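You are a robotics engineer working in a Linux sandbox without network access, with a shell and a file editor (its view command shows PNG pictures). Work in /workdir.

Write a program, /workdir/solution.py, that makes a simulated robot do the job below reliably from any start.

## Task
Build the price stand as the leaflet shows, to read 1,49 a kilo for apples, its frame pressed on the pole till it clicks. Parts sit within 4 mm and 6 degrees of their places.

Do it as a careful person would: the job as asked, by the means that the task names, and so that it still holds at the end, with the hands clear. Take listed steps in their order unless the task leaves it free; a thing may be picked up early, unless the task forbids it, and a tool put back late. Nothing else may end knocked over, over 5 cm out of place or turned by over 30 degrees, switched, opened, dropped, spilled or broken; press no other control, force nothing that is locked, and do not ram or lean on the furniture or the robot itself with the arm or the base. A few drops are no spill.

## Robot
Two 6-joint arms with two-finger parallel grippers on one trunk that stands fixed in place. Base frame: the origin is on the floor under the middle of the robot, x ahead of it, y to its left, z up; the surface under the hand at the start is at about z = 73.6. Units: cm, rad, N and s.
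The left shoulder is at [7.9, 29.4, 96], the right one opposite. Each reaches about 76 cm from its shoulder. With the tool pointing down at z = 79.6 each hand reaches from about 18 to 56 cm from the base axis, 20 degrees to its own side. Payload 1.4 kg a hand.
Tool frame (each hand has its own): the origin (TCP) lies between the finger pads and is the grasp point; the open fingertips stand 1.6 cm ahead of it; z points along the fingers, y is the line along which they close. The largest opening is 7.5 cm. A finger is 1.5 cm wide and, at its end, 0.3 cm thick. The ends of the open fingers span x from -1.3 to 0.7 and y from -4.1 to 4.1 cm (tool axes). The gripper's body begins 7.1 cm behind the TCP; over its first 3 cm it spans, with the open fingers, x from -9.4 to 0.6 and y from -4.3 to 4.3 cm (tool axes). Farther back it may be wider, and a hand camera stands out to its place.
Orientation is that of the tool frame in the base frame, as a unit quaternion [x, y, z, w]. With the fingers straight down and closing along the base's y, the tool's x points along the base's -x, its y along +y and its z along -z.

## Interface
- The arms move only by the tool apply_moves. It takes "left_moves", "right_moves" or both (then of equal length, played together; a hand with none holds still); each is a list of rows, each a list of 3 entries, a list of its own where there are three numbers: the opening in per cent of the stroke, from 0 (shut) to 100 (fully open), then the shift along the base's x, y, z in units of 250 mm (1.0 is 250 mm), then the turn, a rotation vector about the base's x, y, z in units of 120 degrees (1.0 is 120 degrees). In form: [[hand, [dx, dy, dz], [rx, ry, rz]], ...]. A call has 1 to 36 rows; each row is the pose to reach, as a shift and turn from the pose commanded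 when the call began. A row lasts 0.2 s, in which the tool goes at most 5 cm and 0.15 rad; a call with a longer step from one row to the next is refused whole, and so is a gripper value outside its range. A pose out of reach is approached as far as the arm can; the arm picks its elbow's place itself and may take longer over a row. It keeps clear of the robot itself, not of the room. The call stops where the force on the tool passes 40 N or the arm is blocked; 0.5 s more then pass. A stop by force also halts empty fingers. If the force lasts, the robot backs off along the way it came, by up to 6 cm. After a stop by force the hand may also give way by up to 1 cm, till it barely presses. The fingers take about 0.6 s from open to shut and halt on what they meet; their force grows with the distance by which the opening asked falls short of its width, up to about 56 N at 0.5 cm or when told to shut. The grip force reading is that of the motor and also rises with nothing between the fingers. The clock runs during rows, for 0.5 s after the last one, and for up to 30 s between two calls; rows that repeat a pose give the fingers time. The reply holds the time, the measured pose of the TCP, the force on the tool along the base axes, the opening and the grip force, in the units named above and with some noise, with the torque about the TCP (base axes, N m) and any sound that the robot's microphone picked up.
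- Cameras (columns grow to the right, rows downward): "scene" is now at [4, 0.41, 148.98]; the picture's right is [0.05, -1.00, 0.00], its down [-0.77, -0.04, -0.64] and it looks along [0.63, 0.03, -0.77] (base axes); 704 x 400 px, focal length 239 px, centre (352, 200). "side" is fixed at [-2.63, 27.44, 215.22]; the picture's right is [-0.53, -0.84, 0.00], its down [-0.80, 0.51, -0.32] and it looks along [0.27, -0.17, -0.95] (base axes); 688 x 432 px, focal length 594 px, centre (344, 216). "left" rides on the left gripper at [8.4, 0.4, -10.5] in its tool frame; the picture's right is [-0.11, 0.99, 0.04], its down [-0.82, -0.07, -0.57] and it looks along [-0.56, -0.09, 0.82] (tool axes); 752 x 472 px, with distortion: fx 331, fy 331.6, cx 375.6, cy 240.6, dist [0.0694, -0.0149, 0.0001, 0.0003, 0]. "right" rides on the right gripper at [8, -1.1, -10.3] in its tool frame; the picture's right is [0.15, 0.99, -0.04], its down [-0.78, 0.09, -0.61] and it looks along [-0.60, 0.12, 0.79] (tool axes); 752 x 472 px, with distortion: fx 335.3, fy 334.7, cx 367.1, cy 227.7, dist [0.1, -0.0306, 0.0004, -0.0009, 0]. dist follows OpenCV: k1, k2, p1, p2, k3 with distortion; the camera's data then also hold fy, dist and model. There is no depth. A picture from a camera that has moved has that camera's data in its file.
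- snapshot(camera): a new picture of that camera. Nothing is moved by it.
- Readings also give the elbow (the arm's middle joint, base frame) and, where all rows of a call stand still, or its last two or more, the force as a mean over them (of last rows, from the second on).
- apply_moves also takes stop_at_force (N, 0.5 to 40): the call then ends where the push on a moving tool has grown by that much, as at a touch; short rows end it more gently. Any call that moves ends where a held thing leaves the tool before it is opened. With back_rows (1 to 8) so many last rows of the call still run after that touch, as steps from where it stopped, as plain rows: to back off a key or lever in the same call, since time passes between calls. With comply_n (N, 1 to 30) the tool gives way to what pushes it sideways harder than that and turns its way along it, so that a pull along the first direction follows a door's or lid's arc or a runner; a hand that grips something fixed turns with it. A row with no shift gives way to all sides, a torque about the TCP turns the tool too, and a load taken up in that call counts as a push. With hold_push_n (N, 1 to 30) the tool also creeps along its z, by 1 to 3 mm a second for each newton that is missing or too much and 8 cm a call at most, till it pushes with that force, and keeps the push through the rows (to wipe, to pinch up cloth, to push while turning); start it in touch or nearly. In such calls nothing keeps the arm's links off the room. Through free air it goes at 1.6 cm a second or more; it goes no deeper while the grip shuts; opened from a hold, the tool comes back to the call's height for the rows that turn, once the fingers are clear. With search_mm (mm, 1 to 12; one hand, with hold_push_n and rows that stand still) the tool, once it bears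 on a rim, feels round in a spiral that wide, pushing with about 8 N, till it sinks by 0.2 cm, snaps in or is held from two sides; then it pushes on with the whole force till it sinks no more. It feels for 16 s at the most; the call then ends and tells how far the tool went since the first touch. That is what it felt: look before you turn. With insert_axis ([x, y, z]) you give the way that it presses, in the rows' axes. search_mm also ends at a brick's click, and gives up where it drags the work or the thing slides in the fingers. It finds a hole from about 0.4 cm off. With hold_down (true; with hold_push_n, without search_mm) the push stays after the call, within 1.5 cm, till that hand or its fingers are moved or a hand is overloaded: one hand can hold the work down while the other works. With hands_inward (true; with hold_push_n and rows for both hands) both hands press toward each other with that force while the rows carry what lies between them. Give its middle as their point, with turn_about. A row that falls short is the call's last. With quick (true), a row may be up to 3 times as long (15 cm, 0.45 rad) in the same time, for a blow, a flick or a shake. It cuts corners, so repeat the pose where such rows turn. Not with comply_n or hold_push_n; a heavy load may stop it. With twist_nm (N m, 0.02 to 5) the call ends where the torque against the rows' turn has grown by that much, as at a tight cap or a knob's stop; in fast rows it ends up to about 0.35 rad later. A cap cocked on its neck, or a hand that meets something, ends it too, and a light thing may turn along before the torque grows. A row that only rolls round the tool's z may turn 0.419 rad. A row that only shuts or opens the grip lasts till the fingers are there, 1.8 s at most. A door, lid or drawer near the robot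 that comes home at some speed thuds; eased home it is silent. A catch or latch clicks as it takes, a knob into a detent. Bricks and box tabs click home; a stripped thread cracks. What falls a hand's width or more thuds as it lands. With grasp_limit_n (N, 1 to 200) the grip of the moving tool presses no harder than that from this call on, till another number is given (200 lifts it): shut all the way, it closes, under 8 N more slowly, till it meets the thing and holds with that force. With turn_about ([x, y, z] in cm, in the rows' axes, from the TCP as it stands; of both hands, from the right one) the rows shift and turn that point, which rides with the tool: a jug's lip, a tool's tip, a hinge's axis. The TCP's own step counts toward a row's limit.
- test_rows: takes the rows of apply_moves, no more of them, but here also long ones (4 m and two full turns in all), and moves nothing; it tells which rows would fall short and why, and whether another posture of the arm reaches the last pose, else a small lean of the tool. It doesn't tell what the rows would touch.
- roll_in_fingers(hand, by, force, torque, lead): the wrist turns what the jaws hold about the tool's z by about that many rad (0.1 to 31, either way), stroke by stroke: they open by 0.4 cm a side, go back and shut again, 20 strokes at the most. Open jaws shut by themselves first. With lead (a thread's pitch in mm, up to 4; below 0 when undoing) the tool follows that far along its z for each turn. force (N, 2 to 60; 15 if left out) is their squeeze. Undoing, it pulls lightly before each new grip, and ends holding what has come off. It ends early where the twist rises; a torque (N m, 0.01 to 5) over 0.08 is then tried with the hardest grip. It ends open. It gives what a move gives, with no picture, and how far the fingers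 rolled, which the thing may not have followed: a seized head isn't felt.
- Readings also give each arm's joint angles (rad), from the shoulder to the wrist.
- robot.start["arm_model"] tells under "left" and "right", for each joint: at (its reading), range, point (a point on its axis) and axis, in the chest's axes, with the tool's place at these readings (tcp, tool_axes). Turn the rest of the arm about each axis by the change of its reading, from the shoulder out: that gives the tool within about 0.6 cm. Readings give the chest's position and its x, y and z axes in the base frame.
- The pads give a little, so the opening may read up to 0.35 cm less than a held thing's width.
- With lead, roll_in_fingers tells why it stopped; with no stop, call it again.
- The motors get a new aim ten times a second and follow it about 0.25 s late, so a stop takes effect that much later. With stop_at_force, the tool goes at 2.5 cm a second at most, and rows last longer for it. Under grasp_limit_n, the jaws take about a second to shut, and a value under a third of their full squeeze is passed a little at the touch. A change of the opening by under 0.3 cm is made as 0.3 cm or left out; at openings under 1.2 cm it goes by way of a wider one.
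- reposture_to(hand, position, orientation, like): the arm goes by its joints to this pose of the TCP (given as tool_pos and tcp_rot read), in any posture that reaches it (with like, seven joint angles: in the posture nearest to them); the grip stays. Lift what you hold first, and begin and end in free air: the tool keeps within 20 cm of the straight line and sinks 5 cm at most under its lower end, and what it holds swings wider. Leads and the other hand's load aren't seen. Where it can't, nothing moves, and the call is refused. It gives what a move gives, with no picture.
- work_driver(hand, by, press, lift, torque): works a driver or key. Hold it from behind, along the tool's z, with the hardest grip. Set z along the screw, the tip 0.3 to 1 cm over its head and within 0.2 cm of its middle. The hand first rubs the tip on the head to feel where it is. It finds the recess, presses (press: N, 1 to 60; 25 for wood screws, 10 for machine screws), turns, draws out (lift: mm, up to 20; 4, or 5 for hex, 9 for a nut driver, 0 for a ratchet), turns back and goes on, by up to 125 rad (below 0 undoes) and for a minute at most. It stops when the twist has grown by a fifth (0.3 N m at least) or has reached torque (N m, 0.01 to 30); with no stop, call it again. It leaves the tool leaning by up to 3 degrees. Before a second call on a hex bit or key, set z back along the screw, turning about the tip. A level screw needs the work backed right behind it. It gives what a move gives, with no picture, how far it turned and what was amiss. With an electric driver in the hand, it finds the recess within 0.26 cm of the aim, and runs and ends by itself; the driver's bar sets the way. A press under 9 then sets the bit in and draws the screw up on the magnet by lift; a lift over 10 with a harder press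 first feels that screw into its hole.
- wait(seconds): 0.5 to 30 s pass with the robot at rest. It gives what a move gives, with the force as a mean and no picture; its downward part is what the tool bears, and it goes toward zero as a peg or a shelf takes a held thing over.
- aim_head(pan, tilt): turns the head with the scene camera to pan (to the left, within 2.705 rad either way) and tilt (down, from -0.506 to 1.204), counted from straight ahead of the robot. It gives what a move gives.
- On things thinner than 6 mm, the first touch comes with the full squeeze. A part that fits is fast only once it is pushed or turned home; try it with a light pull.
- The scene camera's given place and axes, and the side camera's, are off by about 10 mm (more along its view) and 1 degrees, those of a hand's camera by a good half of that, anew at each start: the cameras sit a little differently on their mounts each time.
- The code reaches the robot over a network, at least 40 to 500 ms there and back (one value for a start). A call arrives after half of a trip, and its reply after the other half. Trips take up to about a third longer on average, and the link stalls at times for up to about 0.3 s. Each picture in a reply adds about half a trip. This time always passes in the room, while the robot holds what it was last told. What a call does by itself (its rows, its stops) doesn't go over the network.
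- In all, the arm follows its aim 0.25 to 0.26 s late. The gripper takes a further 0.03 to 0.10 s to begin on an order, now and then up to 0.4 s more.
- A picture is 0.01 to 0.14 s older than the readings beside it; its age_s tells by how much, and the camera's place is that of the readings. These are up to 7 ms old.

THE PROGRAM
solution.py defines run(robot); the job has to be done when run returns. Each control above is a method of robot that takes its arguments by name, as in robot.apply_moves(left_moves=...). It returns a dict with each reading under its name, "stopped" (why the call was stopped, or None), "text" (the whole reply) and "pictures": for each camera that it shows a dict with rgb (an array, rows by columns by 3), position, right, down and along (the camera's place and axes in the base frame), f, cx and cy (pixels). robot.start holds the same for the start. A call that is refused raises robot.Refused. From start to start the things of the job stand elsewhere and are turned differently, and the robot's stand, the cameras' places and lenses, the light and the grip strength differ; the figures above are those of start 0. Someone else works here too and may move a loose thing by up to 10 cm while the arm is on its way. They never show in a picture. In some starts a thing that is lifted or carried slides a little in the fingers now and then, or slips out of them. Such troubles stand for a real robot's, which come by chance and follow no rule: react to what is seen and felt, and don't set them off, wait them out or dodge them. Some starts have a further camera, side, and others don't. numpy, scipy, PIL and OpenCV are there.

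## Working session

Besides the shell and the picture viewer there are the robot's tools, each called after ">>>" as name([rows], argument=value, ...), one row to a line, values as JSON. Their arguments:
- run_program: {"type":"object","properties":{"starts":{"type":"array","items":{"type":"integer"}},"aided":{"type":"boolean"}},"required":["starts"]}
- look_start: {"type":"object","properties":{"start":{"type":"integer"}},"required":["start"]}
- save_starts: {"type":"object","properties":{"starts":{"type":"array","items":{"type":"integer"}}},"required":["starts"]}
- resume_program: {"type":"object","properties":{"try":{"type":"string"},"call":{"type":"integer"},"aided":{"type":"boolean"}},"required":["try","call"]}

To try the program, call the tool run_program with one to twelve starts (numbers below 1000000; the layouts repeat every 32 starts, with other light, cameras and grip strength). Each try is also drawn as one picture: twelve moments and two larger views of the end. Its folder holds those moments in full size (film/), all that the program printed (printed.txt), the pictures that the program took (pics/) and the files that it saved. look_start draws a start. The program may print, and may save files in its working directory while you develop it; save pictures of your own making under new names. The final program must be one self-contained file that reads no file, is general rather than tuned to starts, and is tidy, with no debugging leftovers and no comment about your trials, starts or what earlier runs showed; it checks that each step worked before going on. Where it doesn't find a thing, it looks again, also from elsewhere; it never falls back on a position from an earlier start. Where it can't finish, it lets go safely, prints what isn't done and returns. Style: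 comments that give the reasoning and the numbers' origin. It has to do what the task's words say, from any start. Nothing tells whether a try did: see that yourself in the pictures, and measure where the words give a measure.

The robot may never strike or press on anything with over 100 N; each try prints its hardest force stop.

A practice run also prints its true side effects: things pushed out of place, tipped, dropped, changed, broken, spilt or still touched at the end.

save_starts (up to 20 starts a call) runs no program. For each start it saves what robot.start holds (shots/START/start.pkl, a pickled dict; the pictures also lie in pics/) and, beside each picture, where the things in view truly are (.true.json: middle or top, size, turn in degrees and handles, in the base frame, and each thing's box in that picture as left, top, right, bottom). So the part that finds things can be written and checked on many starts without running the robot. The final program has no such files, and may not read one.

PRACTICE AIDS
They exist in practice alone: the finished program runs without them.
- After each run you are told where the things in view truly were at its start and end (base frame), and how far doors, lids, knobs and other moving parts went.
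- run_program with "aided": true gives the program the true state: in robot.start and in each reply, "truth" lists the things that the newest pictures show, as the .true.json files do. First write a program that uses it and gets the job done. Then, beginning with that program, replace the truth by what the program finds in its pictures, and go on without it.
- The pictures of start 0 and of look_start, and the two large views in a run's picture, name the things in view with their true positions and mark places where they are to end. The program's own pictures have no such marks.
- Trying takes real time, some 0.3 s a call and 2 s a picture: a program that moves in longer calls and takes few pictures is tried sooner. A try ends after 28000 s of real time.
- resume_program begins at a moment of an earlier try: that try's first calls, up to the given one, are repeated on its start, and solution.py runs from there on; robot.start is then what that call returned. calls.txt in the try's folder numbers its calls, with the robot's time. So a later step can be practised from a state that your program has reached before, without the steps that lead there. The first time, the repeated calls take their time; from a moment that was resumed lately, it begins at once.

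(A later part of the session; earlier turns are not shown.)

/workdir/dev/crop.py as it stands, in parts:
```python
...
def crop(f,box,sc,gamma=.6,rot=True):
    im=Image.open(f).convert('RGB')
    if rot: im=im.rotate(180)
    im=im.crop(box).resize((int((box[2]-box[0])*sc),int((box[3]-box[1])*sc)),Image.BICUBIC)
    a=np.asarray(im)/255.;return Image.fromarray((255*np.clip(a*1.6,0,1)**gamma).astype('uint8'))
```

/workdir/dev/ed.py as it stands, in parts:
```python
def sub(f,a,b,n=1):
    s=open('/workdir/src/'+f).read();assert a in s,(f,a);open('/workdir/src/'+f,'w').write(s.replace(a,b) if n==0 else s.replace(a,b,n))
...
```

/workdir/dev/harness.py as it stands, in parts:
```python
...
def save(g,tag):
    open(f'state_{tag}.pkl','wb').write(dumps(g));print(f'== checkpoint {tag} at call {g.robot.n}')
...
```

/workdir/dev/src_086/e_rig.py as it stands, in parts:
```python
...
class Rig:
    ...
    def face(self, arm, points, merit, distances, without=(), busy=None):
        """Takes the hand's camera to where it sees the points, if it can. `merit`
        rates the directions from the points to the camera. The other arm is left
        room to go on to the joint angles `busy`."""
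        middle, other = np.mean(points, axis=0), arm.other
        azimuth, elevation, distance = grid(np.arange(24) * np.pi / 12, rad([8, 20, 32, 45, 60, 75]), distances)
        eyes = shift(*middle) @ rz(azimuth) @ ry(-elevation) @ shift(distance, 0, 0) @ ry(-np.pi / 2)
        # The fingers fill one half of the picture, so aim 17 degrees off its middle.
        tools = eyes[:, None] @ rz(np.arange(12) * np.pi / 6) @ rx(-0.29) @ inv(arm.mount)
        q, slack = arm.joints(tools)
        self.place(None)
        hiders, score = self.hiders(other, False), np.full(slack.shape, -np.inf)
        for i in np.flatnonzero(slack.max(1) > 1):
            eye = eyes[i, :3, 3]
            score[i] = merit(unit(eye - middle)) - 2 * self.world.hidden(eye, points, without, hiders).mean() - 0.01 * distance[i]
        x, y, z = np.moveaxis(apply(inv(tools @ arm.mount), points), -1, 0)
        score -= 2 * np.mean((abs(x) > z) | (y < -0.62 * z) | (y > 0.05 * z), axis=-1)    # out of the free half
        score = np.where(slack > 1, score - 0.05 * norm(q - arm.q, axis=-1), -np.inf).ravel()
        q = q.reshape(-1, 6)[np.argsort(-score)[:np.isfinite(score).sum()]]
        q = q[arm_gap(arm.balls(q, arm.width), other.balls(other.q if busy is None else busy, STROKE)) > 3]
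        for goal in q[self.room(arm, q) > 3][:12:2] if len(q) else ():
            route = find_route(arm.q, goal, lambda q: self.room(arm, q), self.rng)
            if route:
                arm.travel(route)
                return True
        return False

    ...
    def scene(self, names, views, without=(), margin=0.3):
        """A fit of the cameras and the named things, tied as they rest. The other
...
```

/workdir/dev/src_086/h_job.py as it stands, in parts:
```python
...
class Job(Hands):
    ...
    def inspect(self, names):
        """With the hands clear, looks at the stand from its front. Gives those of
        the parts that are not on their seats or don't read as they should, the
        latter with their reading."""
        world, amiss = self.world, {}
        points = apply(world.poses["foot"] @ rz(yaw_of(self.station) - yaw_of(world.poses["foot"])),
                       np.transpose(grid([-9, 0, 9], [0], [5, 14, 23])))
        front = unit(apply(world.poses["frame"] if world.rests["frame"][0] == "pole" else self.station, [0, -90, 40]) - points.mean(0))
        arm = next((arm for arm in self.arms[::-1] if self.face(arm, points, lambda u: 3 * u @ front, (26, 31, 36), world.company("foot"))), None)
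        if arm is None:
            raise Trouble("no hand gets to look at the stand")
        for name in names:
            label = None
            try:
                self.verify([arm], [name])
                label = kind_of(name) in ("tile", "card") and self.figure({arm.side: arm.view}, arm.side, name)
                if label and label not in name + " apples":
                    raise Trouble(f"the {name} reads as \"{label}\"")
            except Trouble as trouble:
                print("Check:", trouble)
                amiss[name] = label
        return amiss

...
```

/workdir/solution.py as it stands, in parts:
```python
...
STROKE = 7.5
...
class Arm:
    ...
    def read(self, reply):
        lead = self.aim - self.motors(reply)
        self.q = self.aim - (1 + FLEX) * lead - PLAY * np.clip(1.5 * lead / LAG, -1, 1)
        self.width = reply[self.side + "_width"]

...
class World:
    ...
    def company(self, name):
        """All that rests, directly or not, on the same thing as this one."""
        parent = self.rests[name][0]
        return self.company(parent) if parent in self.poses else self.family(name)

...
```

```bash
cd /workdir; python3 - <<'E'
exec(open('/workdir/dev/ed.py').read())
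sub('e_rig.py','''if busy is None else busy, STROKE)) > 3]''','''if busy is None else busy, STROKE)) > 4]''')
sub('h_job.py','''        arm = next((arm for arm in self.arms[::-1] if self.face(arm, points, lambda u: 3 * u @ front, (26, 31, 36), world.company("foot"))), None)
''','''        arm = next((arm for arm in self.arms[::-1]
                    if self.face(arm, points, lambda u: 3 * u @ front, (26, 31, 36), world.company("foot"))), None)
''')
E
python3 dev/final.py; cp solution.py dev/solution_087.py; cp -r src dev/src_087; for n in 835 836 837 838 839 840 841 842 875 1036 845 846 847 976 849 850 851 852 853 854 855 856 857 858 859 860 861 862 863 864 865 866 867 868 869 870; do ls -d runs/*_start$n 2>/dev/null; done
```

```text
2474 lines
```

>>> run_program(starts=[835,836,837,838,839,840,841,842,875,1036,845,846])

```text
start 835: the program ran to its end; ended at 914 s after 344 calls; force stops 0; side effects: none; picture: runs/087_start835/film.png
truly, at the start (base frame, cm): price stand foot middle [52.3, 3.5, 75.7], turned -58.0 degrees; square pole middle [52.4, 18.4, 79.4], turned -83.0 degrees; figure one tile middle [46.9, -29.2, 78.0], turned -69.0 degrees; figure four tile middle [54.4, -26.4, 78.0], turned -69.0 degrees; figure nine tile middle [41.9, -15.8, 78.0], turned -69.0 degrees; kilo tile middle [49.3, -13.1, 78.0], turned -69.0 degrees; apple card middle [55.0, 33.0, 81.3], turned -83.0 degrees; price frame middle [42.4, 37.0, 76.1], turned 51.0 degrees; figure seven tile middle [44.4, -22.5, 78.0], turned -69.0 degrees; figure six tile middle [51.9, -19.7, 78.0], turned -69.0 degrees; tile rack middle [48.0, -21.2, 75.5], turned -69.0 degrees; parts board middle [51.0, 29.5, 75.8], turned -83.0 degrees
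truly, at the end (base frame, cm): price stand foot middle [28.8, -5.0, 75.7], turned -135.0 degrees; square pole middle [28.8, -5.0, 79.2], turned -44.0 degrees; figure one tile middle [23.5, -0.6, 87.5], turned -44.0 degrees; figure four tile middle [26.8, -3.8, 87.5], turned -44.0 degrees; figure nine tile middle [30.1, -6.9, 87.5], turned -44.0 degrees; kilo tile middle [33.3, -10.0, 87.5], turned -44.0 degrees; apple card middle [29.0, -4.8, 90.9], turned -44.0 degrees; price frame middle [28.8, -5.0, 85.6], turned -44.0 degrees
The price stand is built.

start 836: the program ran to its end; ended at 739 s after 322 calls; force stops 0; side effects: none; picture: runs/087_start836/film.png
truly, at the start (base frame, cm): price stand foot middle [53.0, 1.5, 76.1], turned 47.0 degrees; square pole middle [54.1, 24.1, 79.6], turned 15.0 degrees; figure one tile middle [42.4, -28.5, 78.3], turned -82.0 degrees; figure four tile middle [49.8, -27.5, 78.3], turned -82.0 degrees; figure nine tile middle [40.6, -15.0, 78.3], turned -82.0 degrees; kilo tile middle [47.8, -14.0, 78.3], turned -82.0 degrees; apple card middle [57.1, 36.0, 81.4], turned -81.0 degrees; price frame middle [43.4, 19.5, 76.2], turned 9.0 degrees; figure seven tile middle [41.5, -21.8, 78.3], turned -82.0 degrees; tile rack middle [45.1, -21.3, 75.9], turned -82.0 degrees; figure six tile middle [48.7, -20.8, 78.3], turned -82.0 degrees; parts board middle [53.4, 32.5, 76.2], turned -81.0 degrees
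truly, at the end (base frame, cm): price stand foot middle [32.2, -2.5, 76.1], turned 45.0 degrees; square pole middle [32.2, -2.5, 79.4], turned -44.0 degrees; figure one tile middle [27.2, 1.7, 87.4], turned -44.0 degrees; figure four tile middle [30.3, -1.4, 87.4], turned -44.0 degrees; figure nine tile middle [33.4, -4.3, 87.4], turned -44.0 degrees; kilo tile middle [36.6, -7.3, 87.4], turned -44.0 degrees; apple card middle [32.5, -2.2, 90.6], turned -44.0 degrees; price frame middle [32.2, -2.5, 85.5], turned -44.0 degrees; parts board middle [53.4, 32.5, 76.2], turned -81.0 degrees; figure seven tile middle [41.5, -21.8, 78.3], turned -82.0 degrees
The price stand is built.

start 837: the program ran to its end; ended at 870 s after 321 calls; force stops 0; side effects: none; picture: runs/087_start837/film.png
truly, at the start (base frame, cm): price stand foot middle [33.0, -2.8, 74.9], turned -1.0 degrees; square pole middle [54.5, 3.4, 78.6], turned -83.0 degrees; figure one tile middle [40.8, -24.6, 77.2], turned -111.0 degrees; figure four tile middle [48.2, -27.4, 77.2], turned -111.0 degrees; figure nine tile middle [45.9, -11.2, 77.2], turned -111.0 degrees; kilo tile middle [53.3, -14.0, 77.2], turned -111.0 degrees; apple card middle [57.3, 18.0, 80.6], turned -83.0 degrees; price frame middle [35.3, 24.3, 74.4], turned 96.0 degrees; figure seven tile middle [43.3, -17.9, 77.2], turned -111.0 degrees; figure six tile middle [50.8, -20.7, 77.2], turned -111.0 degrees; tile rack middle [47.2, -19.3, 74.7], turned -111.0 degrees; parts board middle [53.2, 14.6, 75.0], turned -83.0 degrees; leaflet middle [72.8, 1.2, 86.6], turned -94.0 degrees
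truly, at the end (base frame, cm): price stand foot middle [33.0, -2.8, 74.9], turned -1.0 degrees; square pole middle [33.0, -2.8, 78.4], turned 179.0 degrees; figure one tile middle [32.7, 4.1, 86.8], turned -91.0 degrees; figure four tile middle [32.5, -0.5, 86.8], turned -91.0 degrees; figure nine tile middle [32.4, -5.0, 86.8], turned -91.0 degrees; kilo tile middle [32.3, -9.7, 86.8], turned -91.0 degrees; apple card middle [33.3, -2.9, 90.1], turned -91.0 degrees; price frame middle [33.0, -2.8, 84.8], turned -91.0 degrees
Trouble with the frame: the left arm was stopped (stopped in row 21 (left hand): the held thing left the tool; the commanded pose is now the measured one)
The price stand is built.

start 838: the program ran to its end; ended at 912 s after 384 calls; force stops 0; side effects: none; picture: runs/087_start838/film.png
truly, at the start (base frame, cm): price stand foot middle [57.3, 9.1, 74.8], turned 59.0 degrees; square pole middle [53.9, 24.1, 78.7], turned -1.0 degrees; figure one tile middle [34.9, -20.4, 77.2], turned -106.0 degrees; figure four tile middle [42.7, -22.6, 77.2], turned -106.0 degrees; figure nine tile middle [38.7, -5.7, 77.2], turned -106.0 degrees; kilo tile middle [47.2, -8.0, 77.2], turned -106.0 degrees; apple card middle [58.3, 37.1, 80.7], turned -85.0 degrees; price frame middle [42.3, 10.8, 74.2], turned -68.0 degrees; figure seven tile middle [36.7, -13.0, 77.2], turned -106.0 degrees; figure six tile middle [45.1, -15.4, 77.2], turned -106.0 degrees; tile rack middle [40.9, -14.2, 74.6], turned -106.0 degrees; parts board middle [53.8, 33.5, 74.9], turned -85.0 degrees
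truly, at the end (base frame, cm): price stand foot middle [34.7, 30.2, 74.8], turned 25.0 degrees; square pole middle [34.7, 30.2, 78.5], turned -65.0 degrees; figure one tile middle [31.1, 36.5, 87.4], turned -65.0 degrees; figure four tile middle [33.2, 32.1, 87.4], turned -65.0 degrees; figure nine tile middle [35.2, 27.8, 87.4], turned -65.0 degrees; kilo tile middle [37.3, 23.3, 87.4], turned -65.0 degrees; apple card middle [34.9, 30.3, 90.9], turned -65.0 degrees; price frame middle [34.7, 30.2, 85.3], turned -65.0 degrees
The price stand is built.

start 839: the program ran to its end; ended at 748 s after 302 calls; force stops 0; side effects: none; picture: runs/087_start839/film.png
truly, at the start (base frame, cm): price stand foot middle [56.3, -3.2, 74.9], turned 160.0 degrees; square pole middle [45.7, 19.9, 78.3], turned -124.0 degrees; figure one tile middle [50.1, -32.7, 77.0], turned -84.0 degrees; figure four tile middle [57.5, -31.7, 77.0], turned -83.0 degrees; figure nine tile middle [48.5, -19.2, 77.0], turned -83.0 degrees; kilo tile middle [55.7, -18.3, 77.0], turned -83.0 degrees; apple card middle [55.4, 30.2, 80.2], turned -116.0 degrees; price frame middle [39.4, -4.4, 74.4], turned 82.0 degrees; figure seven tile middle [49.4, -25.9, 77.0], turned -83.0 degrees; tile rack middle [53.0, -25.5, 74.7], turned -83.0 degrees; figure six tile middle [56.6, -25.0, 77.0], turned -83.0 degrees; parts board middle [50.4, 29.5, 74.9], turned -116.0 degrees; leaflet middle [75.4, -3.9, 86.6], turned -91.0 degrees
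truly, at the end (base frame, cm): price stand foot middle [27.7, 5.0, 74.9], turned -85.0 degrees; square pole middle [27.7, 5.0, 78.2], turned -175.0 degrees; figure one tile middle [26.7, 11.4, 86.1], turned -85.0 degrees; figure four tile middle [27.0, 7.1, 86.1], turned -85.0 degrees; figure nine tile middle [27.4, 2.8, 86.1], turned -85.0 degrees; kilo tile middle [27.7, -1.5, 86.1], turned -85.0 degrees; apple card middle [28.0, 5.0, 89.3], turned -85.0 degrees; price frame middle [27.7, 5.0, 84.2], turned -85.0 degrees; figure seven tile middle [48.8, -25.8, 77.0], turned -83.0 degrees; parts board middle [50.4, 29.5, 74.9], turned -116.0 degrees
The price stand is built.

start 840: the program ran to its end; ended at 943 s after 323 calls; force stops 0; side effects: none; picture: runs/087_start840/film.png
truly, at the start (base frame, cm): price stand foot middle [48.5, -1.5, 76.2], turned -6.0 degrees; square pole middle [45.2, 15.5, 79.6], turned -23.0 degrees; figure one tile middle [38.8, -25.9, 78.4], turned -126.0 degrees; figure four tile middle [44.6, -30.0, 78.4], turned -126.0 degrees; figure nine tile middle [46.6, -15.1, 78.4], turned -126.0 degrees; kilo tile middle [52.4, -19.2, 78.4], turned -126.0 degrees; apple card middle [53.1, 26.9, 81.4], turned -107.0 degrees; price frame middle [37.9, 24.5, 76.4], turned 157.0 degrees; figure seven tile middle [42.7, -20.5, 78.4], turned -126.0 degrees; tile rack middle [45.6, -22.5, 76.0], turned -126.0 degrees; figure six tile middle [48.5, -24.6, 78.4], turned -126.0 degrees; parts board middle [48.3, 25.5, 76.3], turned -107.0 degrees
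truly, at the end (base frame, cm): price stand foot middle [27.3, 5.1, 76.2], turned 115.0 degrees; square pole middle [27.2, 5.1, 79.5], turned -64.0 degrees; figure one tile middle [24.1, 10.7, 87.2], turned -64.0 degrees; figure four tile middle [25.9, 6.9, 87.2], turned -64.0 degrees; figure nine tile middle [27.7, 3.1, 87.2], turned -64.0 degrees; kilo tile middle [29.6, -0.8, 87.2], turned -64.0 degrees; apple card middle [27.5, 5.2, 90.3], turned -64.0 degrees; price frame middle [27.2, 5.1, 85.4], turned -64.0 degrees; figure six tile middle [48.4, -24.6, 78.4], turned -126.0 degrees; figure seven tile middle [42.4, -20.2, 78.4], turned -126.0 degrees
The price stand is built.

start 841: the program ran to its end; ended at 781 s after 328 calls; force stops 0; side effects: none; picture: runs/087_start841/film.png
truly, at the start (base frame, cm): price stand foot middle [34.2, -5.5, 75.6], turned 93.0 degrees; square pole middle [47.0, 8.9, 79.3], turned 15.0 degrees; figure one tile middle [37.5, -37.9, 77.9], turned -69.0 degrees; figure four tile middle [44.7, -35.2, 77.9], turned -69.0 degrees; figure nine tile middle [32.5, -24.5, 77.9], turned -69.0 degrees; kilo tile middle [39.7, -21.8, 77.9], turned -69.0 degrees; apple card middle [48.4, 23.7, 81.2], turned -78.0 degrees; price frame middle [35.2, 20.2, 75.8], turned -32.0 degrees; figure seven tile middle [35.0, -31.2, 77.9], turned -69.0 degrees; figure six tile middle [42.2, -28.5, 77.9], turned -69.0 degrees; tile rack middle [38.6, -29.8, 75.4], turned -69.0 degrees; parts board middle [44.7, 19.9, 75.7], turned -78.0 degrees; leaflet middle [68.4, -5.6, 87.3], turned -91.0 degrees
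truly, at the end (base frame, cm): price stand foot middle [30.3, -3.7, 75.6], turned 65.0 degrees; square pole middle [30.3, -3.7, 79.1], turned -115.0 degrees; figure one tile middle [23.9, -1.3, 87.5], turned -25.0 degrees; figure four tile middle [28.0, -3.2, 87.5], turned -25.0 degrees; figure nine tile middle [32.1, -5.1, 87.5], turned -25.0 degrees; kilo tile middle [36.3, -7.1, 87.5], turned -25.0 degrees; apple card middle [30.5, -3.4, 90.8], turned -25.0 degrees; price frame middle [30.3, -3.7, 85.5], turned -25.0 degrees; figure seven tile middle [35.0, -31.2, 77.9], turned -69.0 degrees; figure six tile middle [42.3, -28.5, 77.9], turned -69.0 degrees; tile rack middle [38.7, -29.8, 75.4], turned -69.0 degrees
The price stand is built.

start 842: the program ran to its end; ended at 820 s after 341 calls; force stops 0; side effects: none; picture: runs/087_start842/film.png
truly, at the start (base frame, cm): price stand foot middle [58.2, 8.3, 76.2], turned 134.0 degrees; square pole middle [47.2, 24.1, 80.1], turned -110.0 degrees; figure one tile middle [43.9, -26.1, 78.6], turned -79.0 degrees; figure four tile middle [51.8, -24.6, 78.6], turned -79.0 degrees; figure nine tile middle [41.1, -11.5, 78.6], turned -79.0 degrees; kilo tile middle [49.3, -9.9, 78.6], turned -79.0 degrees; apple card middle [55.3, 37.4, 82.1], turned -104.0 degrees; price frame middle [34.9, 24.9, 75.7], turned -108.0 degrees; figure seven tile middle [42.5, -18.8, 78.6], turned -79.0 degrees; parts board middle [50.0, 35.5, 76.3], turned -104.0 degrees; tile rack middle [46.5, -18.0, 76.0], turned -79.0 degrees; figure six tile middle [50.7, -17.2, 78.6], turned -79.0 degrees
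truly, at the end (base frame, cm): price stand foot middle [31.8, 2.8, 76.2], turned 86.0 degrees; square pole middle [31.8, 2.9, 79.9], turned 176.0 degrees; figure one tile middle [24.6, 2.9, 88.6], turned -4.0 degrees; figure four tile middle [29.4, 2.5, 88.6], turned -4.0 degrees; figure nine tile middle [34.2, 2.1, 88.6], turned -4.0 degrees; kilo tile middle [38.9, 1.7, 88.6], turned -4.0 degrees; apple card middle [31.8, 3.1, 92.1], turned -4.0 degrees; price frame middle [31.8, 2.9, 86.5], turned -4.0 degrees; parts board middle [50.0, 35.5, 76.3], turned -104.0 degrees
The price stand is built.

start 875: the program crashed; ended at 313 s after 97 calls; force stops 0; side effects: none; picture: runs/087_start875/film.png
truly, at the start (base frame, cm): price stand foot middle [51.1, 1.1, 75.6], turned 175.0 degrees; square pole middle [45.7, 14.6, 79.2], turned -81.0 degrees; figure one tile middle [40.0, -31.7, 77.9], turned -78.0 degrees; figure four tile middle [47.6, -30.1, 77.9], turned -78.0 degrees; figure nine tile middle [44.7, -16.5, 77.9], turned -78.0 degrees; kilo tile middle [38.1, -16.8, 77.9], turned -72.0 degrees; apple card middle [49.9, 28.4, 81.1], turned -89.0 degrees; price frame middle [73.9, 31.8, 75.2], turned 93.0 degrees; figure seven tile middle [38.6, -24.9, 77.9], turned -78.0 degrees; figure six tile middle [46.2, -23.3, 77.9], turned -78.0 degrees; tile rack middle [42.5, -24.0, 75.5], turned -78.0 degrees; parts board middle [45.6, 25.5, 75.7], turned -89.0 degrees
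truly, at the end (base frame, cm): price stand foot middle [28.5, -0.8, 75.6], turned -116.0 degrees; square pole middle [28.5, -0.9, 79.0], turned -116.0 degrees; figure one tile middle [40.0, -31.7, 77.9], turned -78.0 degrees; figure four tile middle [47.6, -30.1, 77.9], turned -78.0 degrees; figure nine tile middle [44.7, -16.5, 77.9], turned -78.0 degrees; kilo tile middle [38.1, -16.8, 77.9], turned -72.0 degrees; apple card middle [49.9, 28.4, 81.1], turned -89.0 degrees; price frame middle [79.7, 27.9, 75.2], turned 100.0 degrees; parts board middle [45.6, 25.5, 75.7], turned -89.0 degrees; leaflet middle [73.4, -9.3, 87.4], turned -88.0 degrees; figure seven tile middle [38.6, -24.9, 77.9], turned -78.0 degrees
Trouble with the frame: the left arm was stopped (stopped in row 7 (left hand): the held thing left the tool; the commanded pose is now the measured one)
Trouble with the frame: no hand can reach the frame
Traceback (most recent call last):
  File "solution.py", line 2474, in run
    Job(robot).build()
    ~~~~~~~~~~~~~~~~^^
  File "solution.py", line 2461, in build
    steps = self.step(name, attempts[name]) + steps[1:]
            ~~~~~~~~~^^^^^^^^^^^^^^^^^^^^^^
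  File "solution.py", line 2444, in step
    elif attempt and self.recover(name):
                     ~~~~~~~~~~~~^^^^^^
  File "solution.py", line 2419, in recover
    self.find(name, self.world.middle(name))
    ~~~~~~~~~^^^^^^^^^^^^^^^^^^^^^^^^^^^^^^^
  File "solution.py", line 1698, in find
    if not self.seek(views, v, name, 16, spot):
           ~~~~~~~~~^^^^^^^^^^^^^^^^^^^^^^^^^^
  File "solution.py", line 1553, in seek
    guesses, rate = self.guesses(fit, v, name, world.middle(name) if around is None else around, radius)
                    ~~~~~~~~~~~~^^^^^^^^^^^^^^^^^^^^^^^^^^^^^^^^^^^^^^^^^^^^^^^^^^^^^^^^^^^^^^^^^^^^^^^^
  File "solution.py", line 1521, in guesses
    world, kind, rate = self.world, kind_of(name), self.paint(fit, v, name)
                                                   ~~~~~~~~~~^^^^^^^^^^^^^^
  File "solution.py", line 1489, in paint
    masks, kind = tints(view, camera, world.table), kind_of(name)
                  ~~~~~^^^^^^^^^^^^^^^^^^^^^^^^^^^
  File "solution.py", line 1418, in tints
    colours = np.array(sorted(view.sample(view.rgb, pixels[None, view.usable(pixels)])[0].astype(float), key=sum))
                              ~~~~~~~~~~~^^^^^^^^^^^^^^^^^^^^^^^^^^^^^^^^^^^^^^^^^^^^^
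  File "solution.py", line 610, in sample
    return cv2.remap(image, pixels[..., 0], pixels[..., 1], cv2.INTER_LINEAR)
           ~~~~~~~~~^^^^^^^^^^^^^^^^^^^^^^^^^^^^^^^^^^^^^^^^^^^^^^^^^^^^^^^^^
cv2.error: OpenCV(4.12.0) /io/opencv/modules/imgproc/src/imgwarp.cpp:1703: error: (-215:Assertion failed) !_map1.empty() in function 'remap'

start 1036: the program ran to its end; ended at 833 s after 328 calls; force stops 0; side effects: none; picture: runs/087_start1036/film.png
truly, at the start (base frame, cm): price stand foot middle [45.6, -2.8, 75.2], turned -3.0 degrees; square pole middle [51.3, 16.9, 78.9], turned -84.0 degrees; figure one tile middle [52.9, -36.3, 77.5], turned -79.0 degrees; figure four tile middle [60.9, -34.7, 77.5], turned -79.0 degrees; figure nine tile middle [50.1, -21.9, 77.5], turned -79.0 degrees; kilo tile middle [58.4, -20.3, 77.5], turned -79.0 degrees; apple card middle [56.1, 31.4, 80.9], turned -91.0 degrees; price frame middle [65.5, 22.9, 74.7], turned 92.0 degrees; figure seven tile middle [51.5, -29.1, 77.5], turned -79.0 degrees; tile rack middle [55.6, -28.3, 75.0], turned -79.0 degrees; figure six tile middle [59.8, -27.5, 77.5], turned -79.0 degrees; parts board middle [51.5, 28.4, 75.3], turned -91.0 degrees
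truly, at the end (base frame, cm): price stand foot middle [33.1, -2.9, 75.2], turned -25.0 degrees; square pole middle [33.0, -3.0, 78.7], turned -115.0 degrees; figure one tile middle [26.4, -0.5, 87.3], turned -25.0 degrees; figure four tile middle [30.6, -2.4, 87.3], turned -25.0 degrees; figure nine tile middle [34.9, -4.4, 87.3], turned -25.0 degrees; kilo tile middle [39.2, -6.4, 87.3], turned -25.0 degrees; apple card middle [33.2, -2.7, 90.7], turned -25.0 degrees; price frame middle [33.0, -3.0, 85.3], turned -25.0 degrees; figure seven tile middle [50.8, -29.2, 77.5], turned -78.0 degrees; parts board middle [51.5, 28.4, 75.3], turned -91.0 degrees
Trouble with the frame: the frame had to be pushed into reach
The price stand is built.

start 845: the program ran to its end; ended at 714 s after 306 calls; force stops 0; side effects: none; picture: runs/087_start845/film.png
truly, at the start (base frame, cm): price stand foot middle [52.5, -2.8, 75.9], turned 2.0 degrees; square pole middle [46.6, 19.5, 79.7], turned 174.0 degrees; figure one tile middle [43.1, -31.7, 78.3], turned -88.0 degrees; figure four tile middle [51.0, -31.3, 78.3], turned -88.0 degrees; figure nine tile middle [42.2, -16.9, 78.3], turned -88.0 degrees; kilo tile middle [50.7, -16.6, 78.3], turned -88.0 degrees; apple card middle [50.4, 34.4, 81.7], turned -87.0 degrees; price frame middle [35.5, 31.6, 76.1], turned -41.0 degrees; figure seven tile middle [42.5, -24.3, 78.3], turned -88.0 degrees; tile rack middle [46.8, -24.1, 75.7], turned -88.0 degrees; figure six tile middle [51.0, -24.0, 78.3], turned -88.0 degrees; parts board middle [46.0, 31.1, 76.0], turned -87.0 degrees
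truly, at the end (base frame, cm): price stand foot middle [31.4, 2.3, 75.9], turned 47.0 degrees; square pole middle [31.4, 2.3, 79.5], turned 137.0 degrees; figure one tile middle [25.9, 6.7, 88.1], turned -43.0 degrees; figure four tile middle [29.3, 3.5, 88.1], turned -43.0 degrees; figure nine tile middle [32.7, 0.3, 88.1], turned -43.0 degrees; kilo tile middle [36.2, -2.9, 88.1], turned -43.0 degrees; apple card middle [31.7, 2.5, 91.6], turned -43.0 degrees; price frame middle [31.4, 2.3, 86.1], turned -43.0 degrees; figure seven tile middle [42.8, -24.3, 78.3], turned -88.0 degrees; parts board middle [46.0, 31.1, 76.0], turned -87.0 degrees
The price stand is built.

start 846: the program ran to its end; ended at 798 s after 318 calls; force stops 0; side effects: none; picture: runs/087_start846/film.png
truly, at the start (base frame, cm): price stand foot middle [37.5, 8.7, 75.4], turned 4.0 degrees; square pole middle [42.3, 21.1, 79.2], turned 92.0 degrees; figure one tile middle [37.6, -22.8, 77.8], turned -72.0 degrees; figure four tile middle [45.2, -20.3, 77.8], turned -72.0 degrees; figure nine tile middle [32.9, -8.8, 77.8], turned -72.0 degrees; kilo tile middle [40.9, -6.2, 77.8], turned -72.0 degrees; apple card middle [44.3, 36.2, 81.2], turned -82.0 degrees; price frame middle [31.9, 31.1, 75.4], turned 103.0 degrees; figure seven tile middle [35.1, -15.8, 77.8], turned -72.0 degrees; figure six tile middle [43.2, -13.2, 77.8], turned -72.0 degrees; parts board middle [40.8, 32.6, 75.5], turned -82.0 degrees; tile rack middle [39.1, -14.5, 75.2], turned -72.0 degrees; leaflet middle [64.6, 17.9, 87.0], turned -91.0 degrees
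truly, at the end (base frame, cm): price stand foot middle [27.5, 6.5, 75.4], turned -84.0 degrees; square pole middle [27.5, 6.5, 79.0], turned -173.0 degrees; figure one tile middle [26.1, 13.5, 87.6], turned -83.0 degrees; figure four tile middle [26.7, 8.8, 87.6], turned -83.0 degrees; figure nine tile middle [27.3, 4.2, 87.6], turned -83.0 degrees; kilo tile middle [27.9, -0.6, 87.6], turned -83.0 degrees; apple card middle [27.9, 6.5, 91.1], turned -83.0 degrees; price frame middle [27.5, 6.5, 85.6], turned -83.0 degrees; parts board middle [40.8, 32.6, 75.5], turned -82.0 degrees
Trouble with the foot: the left arm was stopped (stopped in row 7 (left hand): the held thing left the tool; the commanded pose is now the measured one)
The price stand is built.
```

View /workdir/runs/087_start875/film.png

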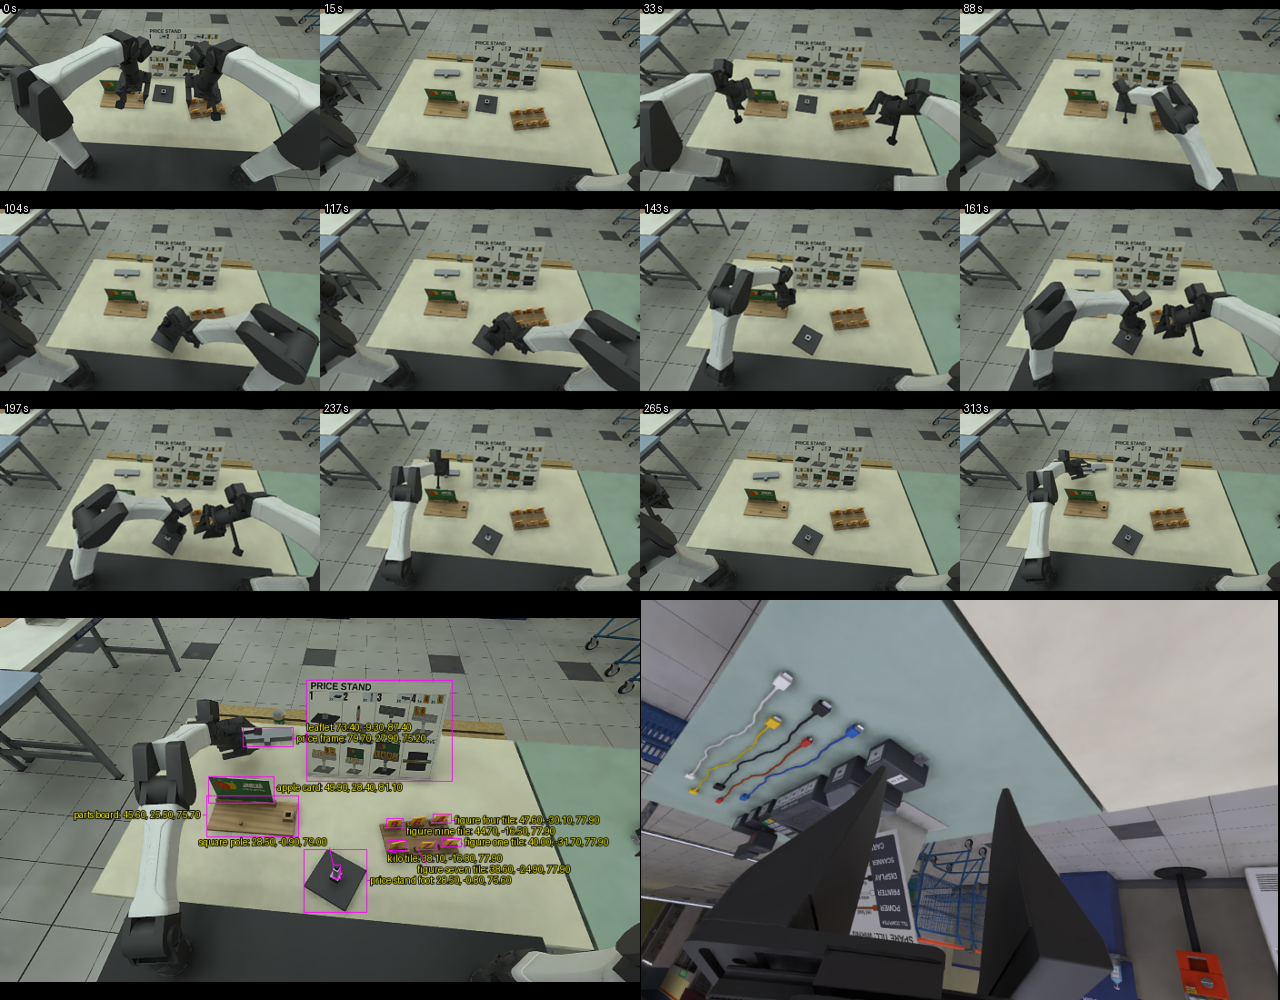

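```bash
cd /workdir; sed -n 60,100p runs/087_start875/calls.txt | cut -c1-200; ls runs/087_start875/pics | tail -32 | tr '\n' ' '; ls runs/087_start875/film; sed -n 1,60p src/c_vision.py; cat dev/mont.py
```

```text
60 200.7 s apply_moves
61 201.1 s snapshot
62 201.8 s snapshot
63 206.3 s apply_moves
64 207.8 s apply_moves
65 208.9 s apply_moves
66 210.4 s apply_moves
67 211.6 s apply_moves
68 214.3 s apply_moves
69 214.7 s snapshot
70 215.4 s snapshot
71 222.0 s apply_moves
72 230.5 s apply_moves
73 232.2 s apply_moves
74 232.6 s snapshot
75 237.3 s apply_moves
76 237.7 s snapshot
77 240.7 s apply_moves
78 241.1 s snapshot
79 243.2 s apply_moves
80 244.9 s apply_moves
81 246.0 s apply_moves
82 248.5 s apply_moves
83 249.0 s snapshot
84 252.9 s apply_moves
85 254.2 s reposture_to
86 255.2 s reposture_to
87 256.3 s apply_moves
88 262.7 s apply_moves
89 264.1 s aim_head
90 264.5 s snapshot
91 275.0 s apply_moves
92 275.4 s snapshot
93 299.4 s apply_moves
94 300.9 s aim_head
95 301.4 s snapshot
96 311.7 s apply_moves
97 312.2 s snapshot
067_left.json 067_left.png 068_right.json 068_right.png 070_left.json 070_left.png 071_right.json 071_right.png 081_left.json 081_left.png 082_right.json 082_right.png 090_left.json 090_left.png 091_right.json 091_right.png 096_left.json 096_left.png 099_left.json 099_left.png 101_left.json 101_left.png 106_left.json 106_left.png 114_scene.json 114_scene.png 116_left.json 116_left.png 120_scene.json 120_scene.png 122_left.json 122_left.png 00_0s.png
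01_15s.png
02_33s.png
03_88s.png
04_104s.png
05_117s.png
06_143s.png
07_161s.png
08_197s.png
09_237s.png
10_265s.png
11_313s.png
# ------------------------------------------------------------- edge fitting

class Shape:
    """A rigid thing made of boxes (x0, x1, y0, y1, z0, z1, rounding), with
    points along the edges that the boxes really form together."""

    def __init__(self, boxes, scale=1.0, step=0.4):
        boxes = np.array(boxes, float) * scale
        self.lo, self.hi = boxes[:, 0:6:2], boxes[:, 1:6:2]
        eye, found = np.eye(3), []
        for k, (lo, hi) in enumerate(zip(self.lo, self.hi)):
            for a in range(3):
                b, c = (a + 1) % 3, (a + 2) % 3
                length = hi[a] - lo[a]
                # Long edges are sampled thinly, so that short ones count too.
                n = int(np.ceil(min(length / step, 2.2 * np.sqrt(length / step))))
                for sb, sc in ((-1, -1), (-1, 1), (1, -1), (1, 1)):
                    u = np.tile((1 + sb * eye[b] + sc * eye[c]) / 2, (n, 1))
                    u[:, a] = (np.arange(n) + 0.5) / n
                    found.append(np.c_[np.full(n, k), u,
                                       np.tile(np.r_[eye[a], sb * eye[b], sc * eye[c]], (n, 1))])
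        found = np.vstack(found)
        k, u = found[:, 0].astype(int), found[:, 1:4]
        points = self.lo[k] + u * (self.hi[k] - self.lo[k])
        n1, n2 = found[:, 7:10], found[:, 10:13]
        # An outer edge has solid in one of the four quadrants round it only.
        keep = ~np.any([self.holds(points + 0.02 * (i * n1 + j * n2))
                        for i, j in ((1, 1), (1, -1), (-1, 1))], axis=0)
        self.box, self.u = k[keep], u[keep]
        self.points, self.tangents = points[keep], found[keep, 4:7]
        self.n1, self.n2, self.round = n1[keep], n2[keep], boxes[k[keep], 6]
        self.middle = (self.lo.min(0) + self.hi.max(0)) / 2

    def holds(self, points):
        p = points[:, None]
        return np.any(np.all((p > self.lo) & (p < self.hi), axis=2), axis=1)

    def hides(self, eye, points, margin=0.0):
        """Which of the points lie behind the boxes, seen from the eye."""
        ray = points - eye
        ray = np.where(np.abs(ray) < 1e-9, 1e-9, ray)[:, None]
        a, b = (self.lo - margin - eye) / ray, (self.hi + margin - eye) / ray
        enter, leave = np.minimum(a, b).max(2), np.maximum(a, b).min(2)
        return np.any((enter < leave) & (enter < 1) & (leave > 0), axis=1)

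    def edges(self, eye):
        """Visible edge points, their tangents, weights and numbers. An outline
        lies where the line of sight grazes the rounding; a crease between two
        visible faces is fainter and counts less."""
        sight = eye - self.points
        sight /= norm(sight, axis=1)[:, None]
        f1, f2 = np.sum(sight * self.n1, 1), np.sum(sight * self.n2, 1)
        outline = (f1 > 0) != (f2 > 0)
        both = self.n1 + self.n2
        out = np.abs(f2)[:, None] * self.n1 + np.abs(f1)[:, None] * self.n2
        out = np.where(outline[:, None], out, both)
        out /= np.maximum(norm(out, axis=1), 1e-9)[:, None]
        points = self.points + self.round[:, None] * (out - both)
        i = np.flatnonzero(outline | (np.minimum(f1, f2) > 0.12))
        i = i[~self.hides(eye, self.points[i] + 0.01 * both[i])]
import sys
from PIL import Image,ImageDraw
# mont.py out cols scale files...
out,cols,sc=sys.argv[1],int(sys.argv[2]),float(sys.argv[3]);fs=sys.argv[4:]
w,h=int(752*sc),int(472*sc)
W=Image.new('RGB',(w*cols,h*((len(fs)+cols-1)//cols)))
for i,f in enumerate(fs):
    im=Image.open(f).convert('RGB')
    if 'scene' not in f and 'side' not in f: im=im.rotate(180)
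    im=im.resize((w,h),Image.LANCZOS);ImageDraw.Draw(im).text((2,2),f.split('/')[-1],fill=(255,0,255))
    W.paste(im,((i%cols)*w,(i//cols)*h))
W.save(out)
```

```bash
cd /workdir; P=runs/087_start875/pics; python3 - <<'E'
from PIL import Image
P='/workdir/runs/087_start875/pics/'
import glob
first=sorted(f for f in glob.glob(P+'*scene.png') if '000_' not in f)[0]
for k,f in enumerate([first,P+'114_scene.png',P+'120_scene.png']):
    Image.open(f).crop((220,120,360,208)).resize((752,472),Image.LANCZOS).save(f'/tmp/{f.split("/")[-1]}')
    print(f)
E
python3 dev/mont.py pics/m.png 3 0.55 /tmp/0*_scene.png /tmp/114_scene.png /tmp/120_scene.png $P/101_left.png $P/106_left.png $P/116_left.png $P/122_left.png
```

```text
/workdir/runs/087_start875/pics/008_scene.png
/workdir/runs/087_start875/pics/114_scene.png
/workdir/runs/087_start875/pics/120_scene.png
```

View /workdir/pics/m.png

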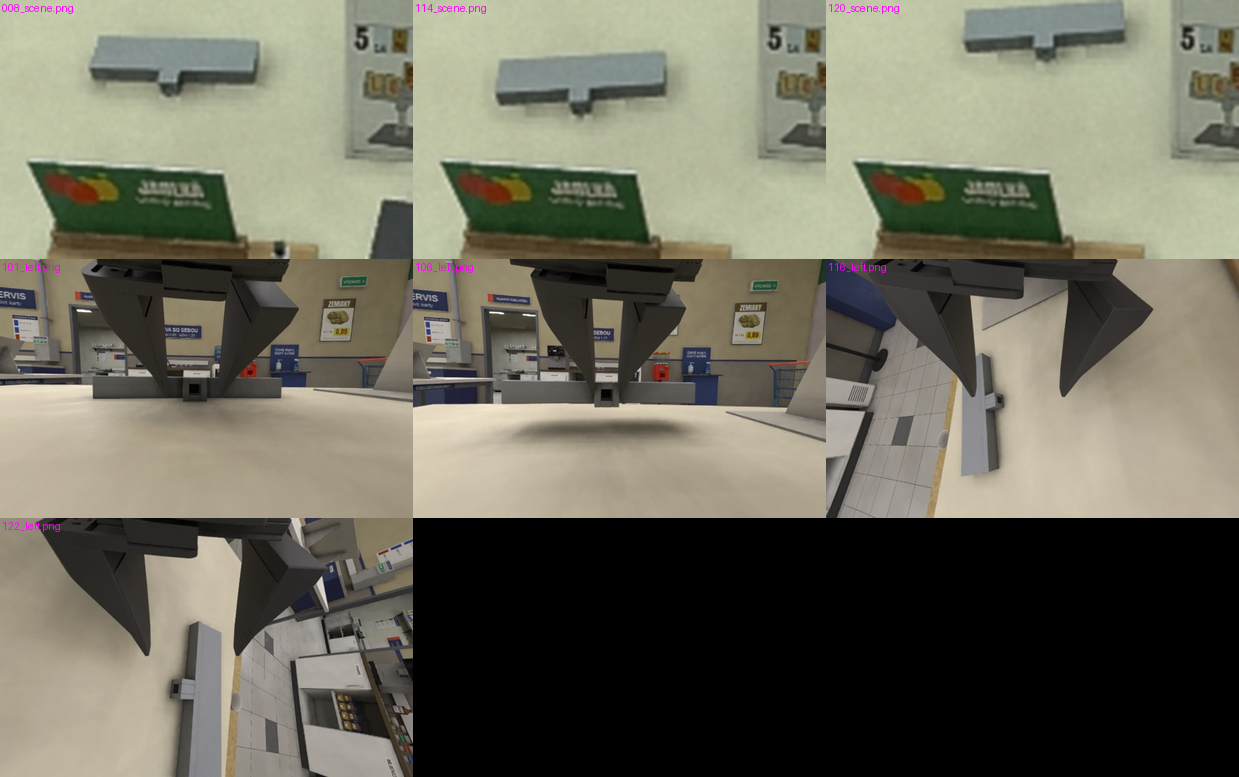

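```bash
cd /workdir; grep -n "def grid" -A4 src/a_geom.py; grep -n "def project" -A22 src/c_vision.py; grep -n "Refused" src/*.py; sed -n 10,40p dev/replay.py
```

```text
119:def grid(*axes):
120-    """Every combination of the values, as one array for each axis."""
121-    return [a.ravel().astype(float) for a in np.meshgrid(*axes, indexing="ij")]
122-
123-
134:    def project(self, points):
135-        """Pixels of points given in the camera's axes."""
136-        return points[..., :2] / np.maximum(points[..., 2:], 0.5) * self.focal + self.centre
137-
138-    def rays(self, pixels):
139-        flat = (np.asarray(pixels, float) - self.centre) / self.focal
140-        return np.concatenate([flat, np.ones_like(flat[..., :1])], axis=-1)
141-
142-    def usable(self, pixels):
143-        x = np.clip(np.round(pixels[..., 0]), 0, self.width - 1).astype(int)
144-        y = np.clip(np.round(pixels[..., 1]), 0, self.height - 1).astype(int)
145-        return self.free[y, x] > 0
146-
147-    def sample(self, image, pixels):
148-        pixels = pixels.astype(np.float32)
149-        return cv2.remap(image, pixels[..., 0], pixels[..., 1], cv2.INTER_LINEAR)
150-
151-    def profile(self, pixels, normals, reach):
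152-        """Edge strength along each normal, in half pixels out to the reach."""
153-        steps = np.arange(-2 * reach - 1, 2 * reach + 2) / 2
154-        along = np.c_[-normals[:, 1], normals[:, 0]]
155-        line = pixels[:, None] + steps[None, :, None] * normals[:, None]
156-        gx, gy = (sum(self.sample(g, line + k * along[:, None]) for k in (-1.5, 0, 1.5)) / 3
src/b_arm.py:222:            with contextlib.suppress(self.robot.Refused):
src/h_job.py:311:            except (Trouble, self.robot.Refused) as trouble:
src/h_job.py:316:            with contextlib.suppress(Trouble, self.robot.Refused):
        try: r=pickle.load(fh)
        except EOFError: break
        out[r[0]+len(r[2])]=(*r,pic)
    old=dict(pic);o=max(range(4),key=lambda o:sum(v in old.get(r[0]+k+1+o,'').split('/')[-1] for r in out.values() for k,v in enumerate(r[2])))
    pic.clear();pic.update({n-o:f for n,f in old.items()})
    return out
class Player:
    Refused=Exception;start={}
    def __init__(s,n,pic): s.n=n;s.pic=pic
    def snapshot(s,camera):
        s.n+=1;f=s.pic[s.n];assert camera in f.split('/')[-1],(camera,f);p=json.load(open(f[:-3]+'json'));p['rgb']=cv2.imread(f)[...,::-1]
        return dict(pictures={camera:p})
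def state(rec):
    n,b,sides,names,focus,kw,pic=rec;g=load(Job,Player(n,pic),b)
    return g,[getattr(g,s) for s in sides],names,focus
def again(rec):
    g,arms,names,focus=state(rec)
    try: g.look(arms,names,focus,**rec[5])
    except Trouble as e: print('TROUBLE',e)
    return g
```

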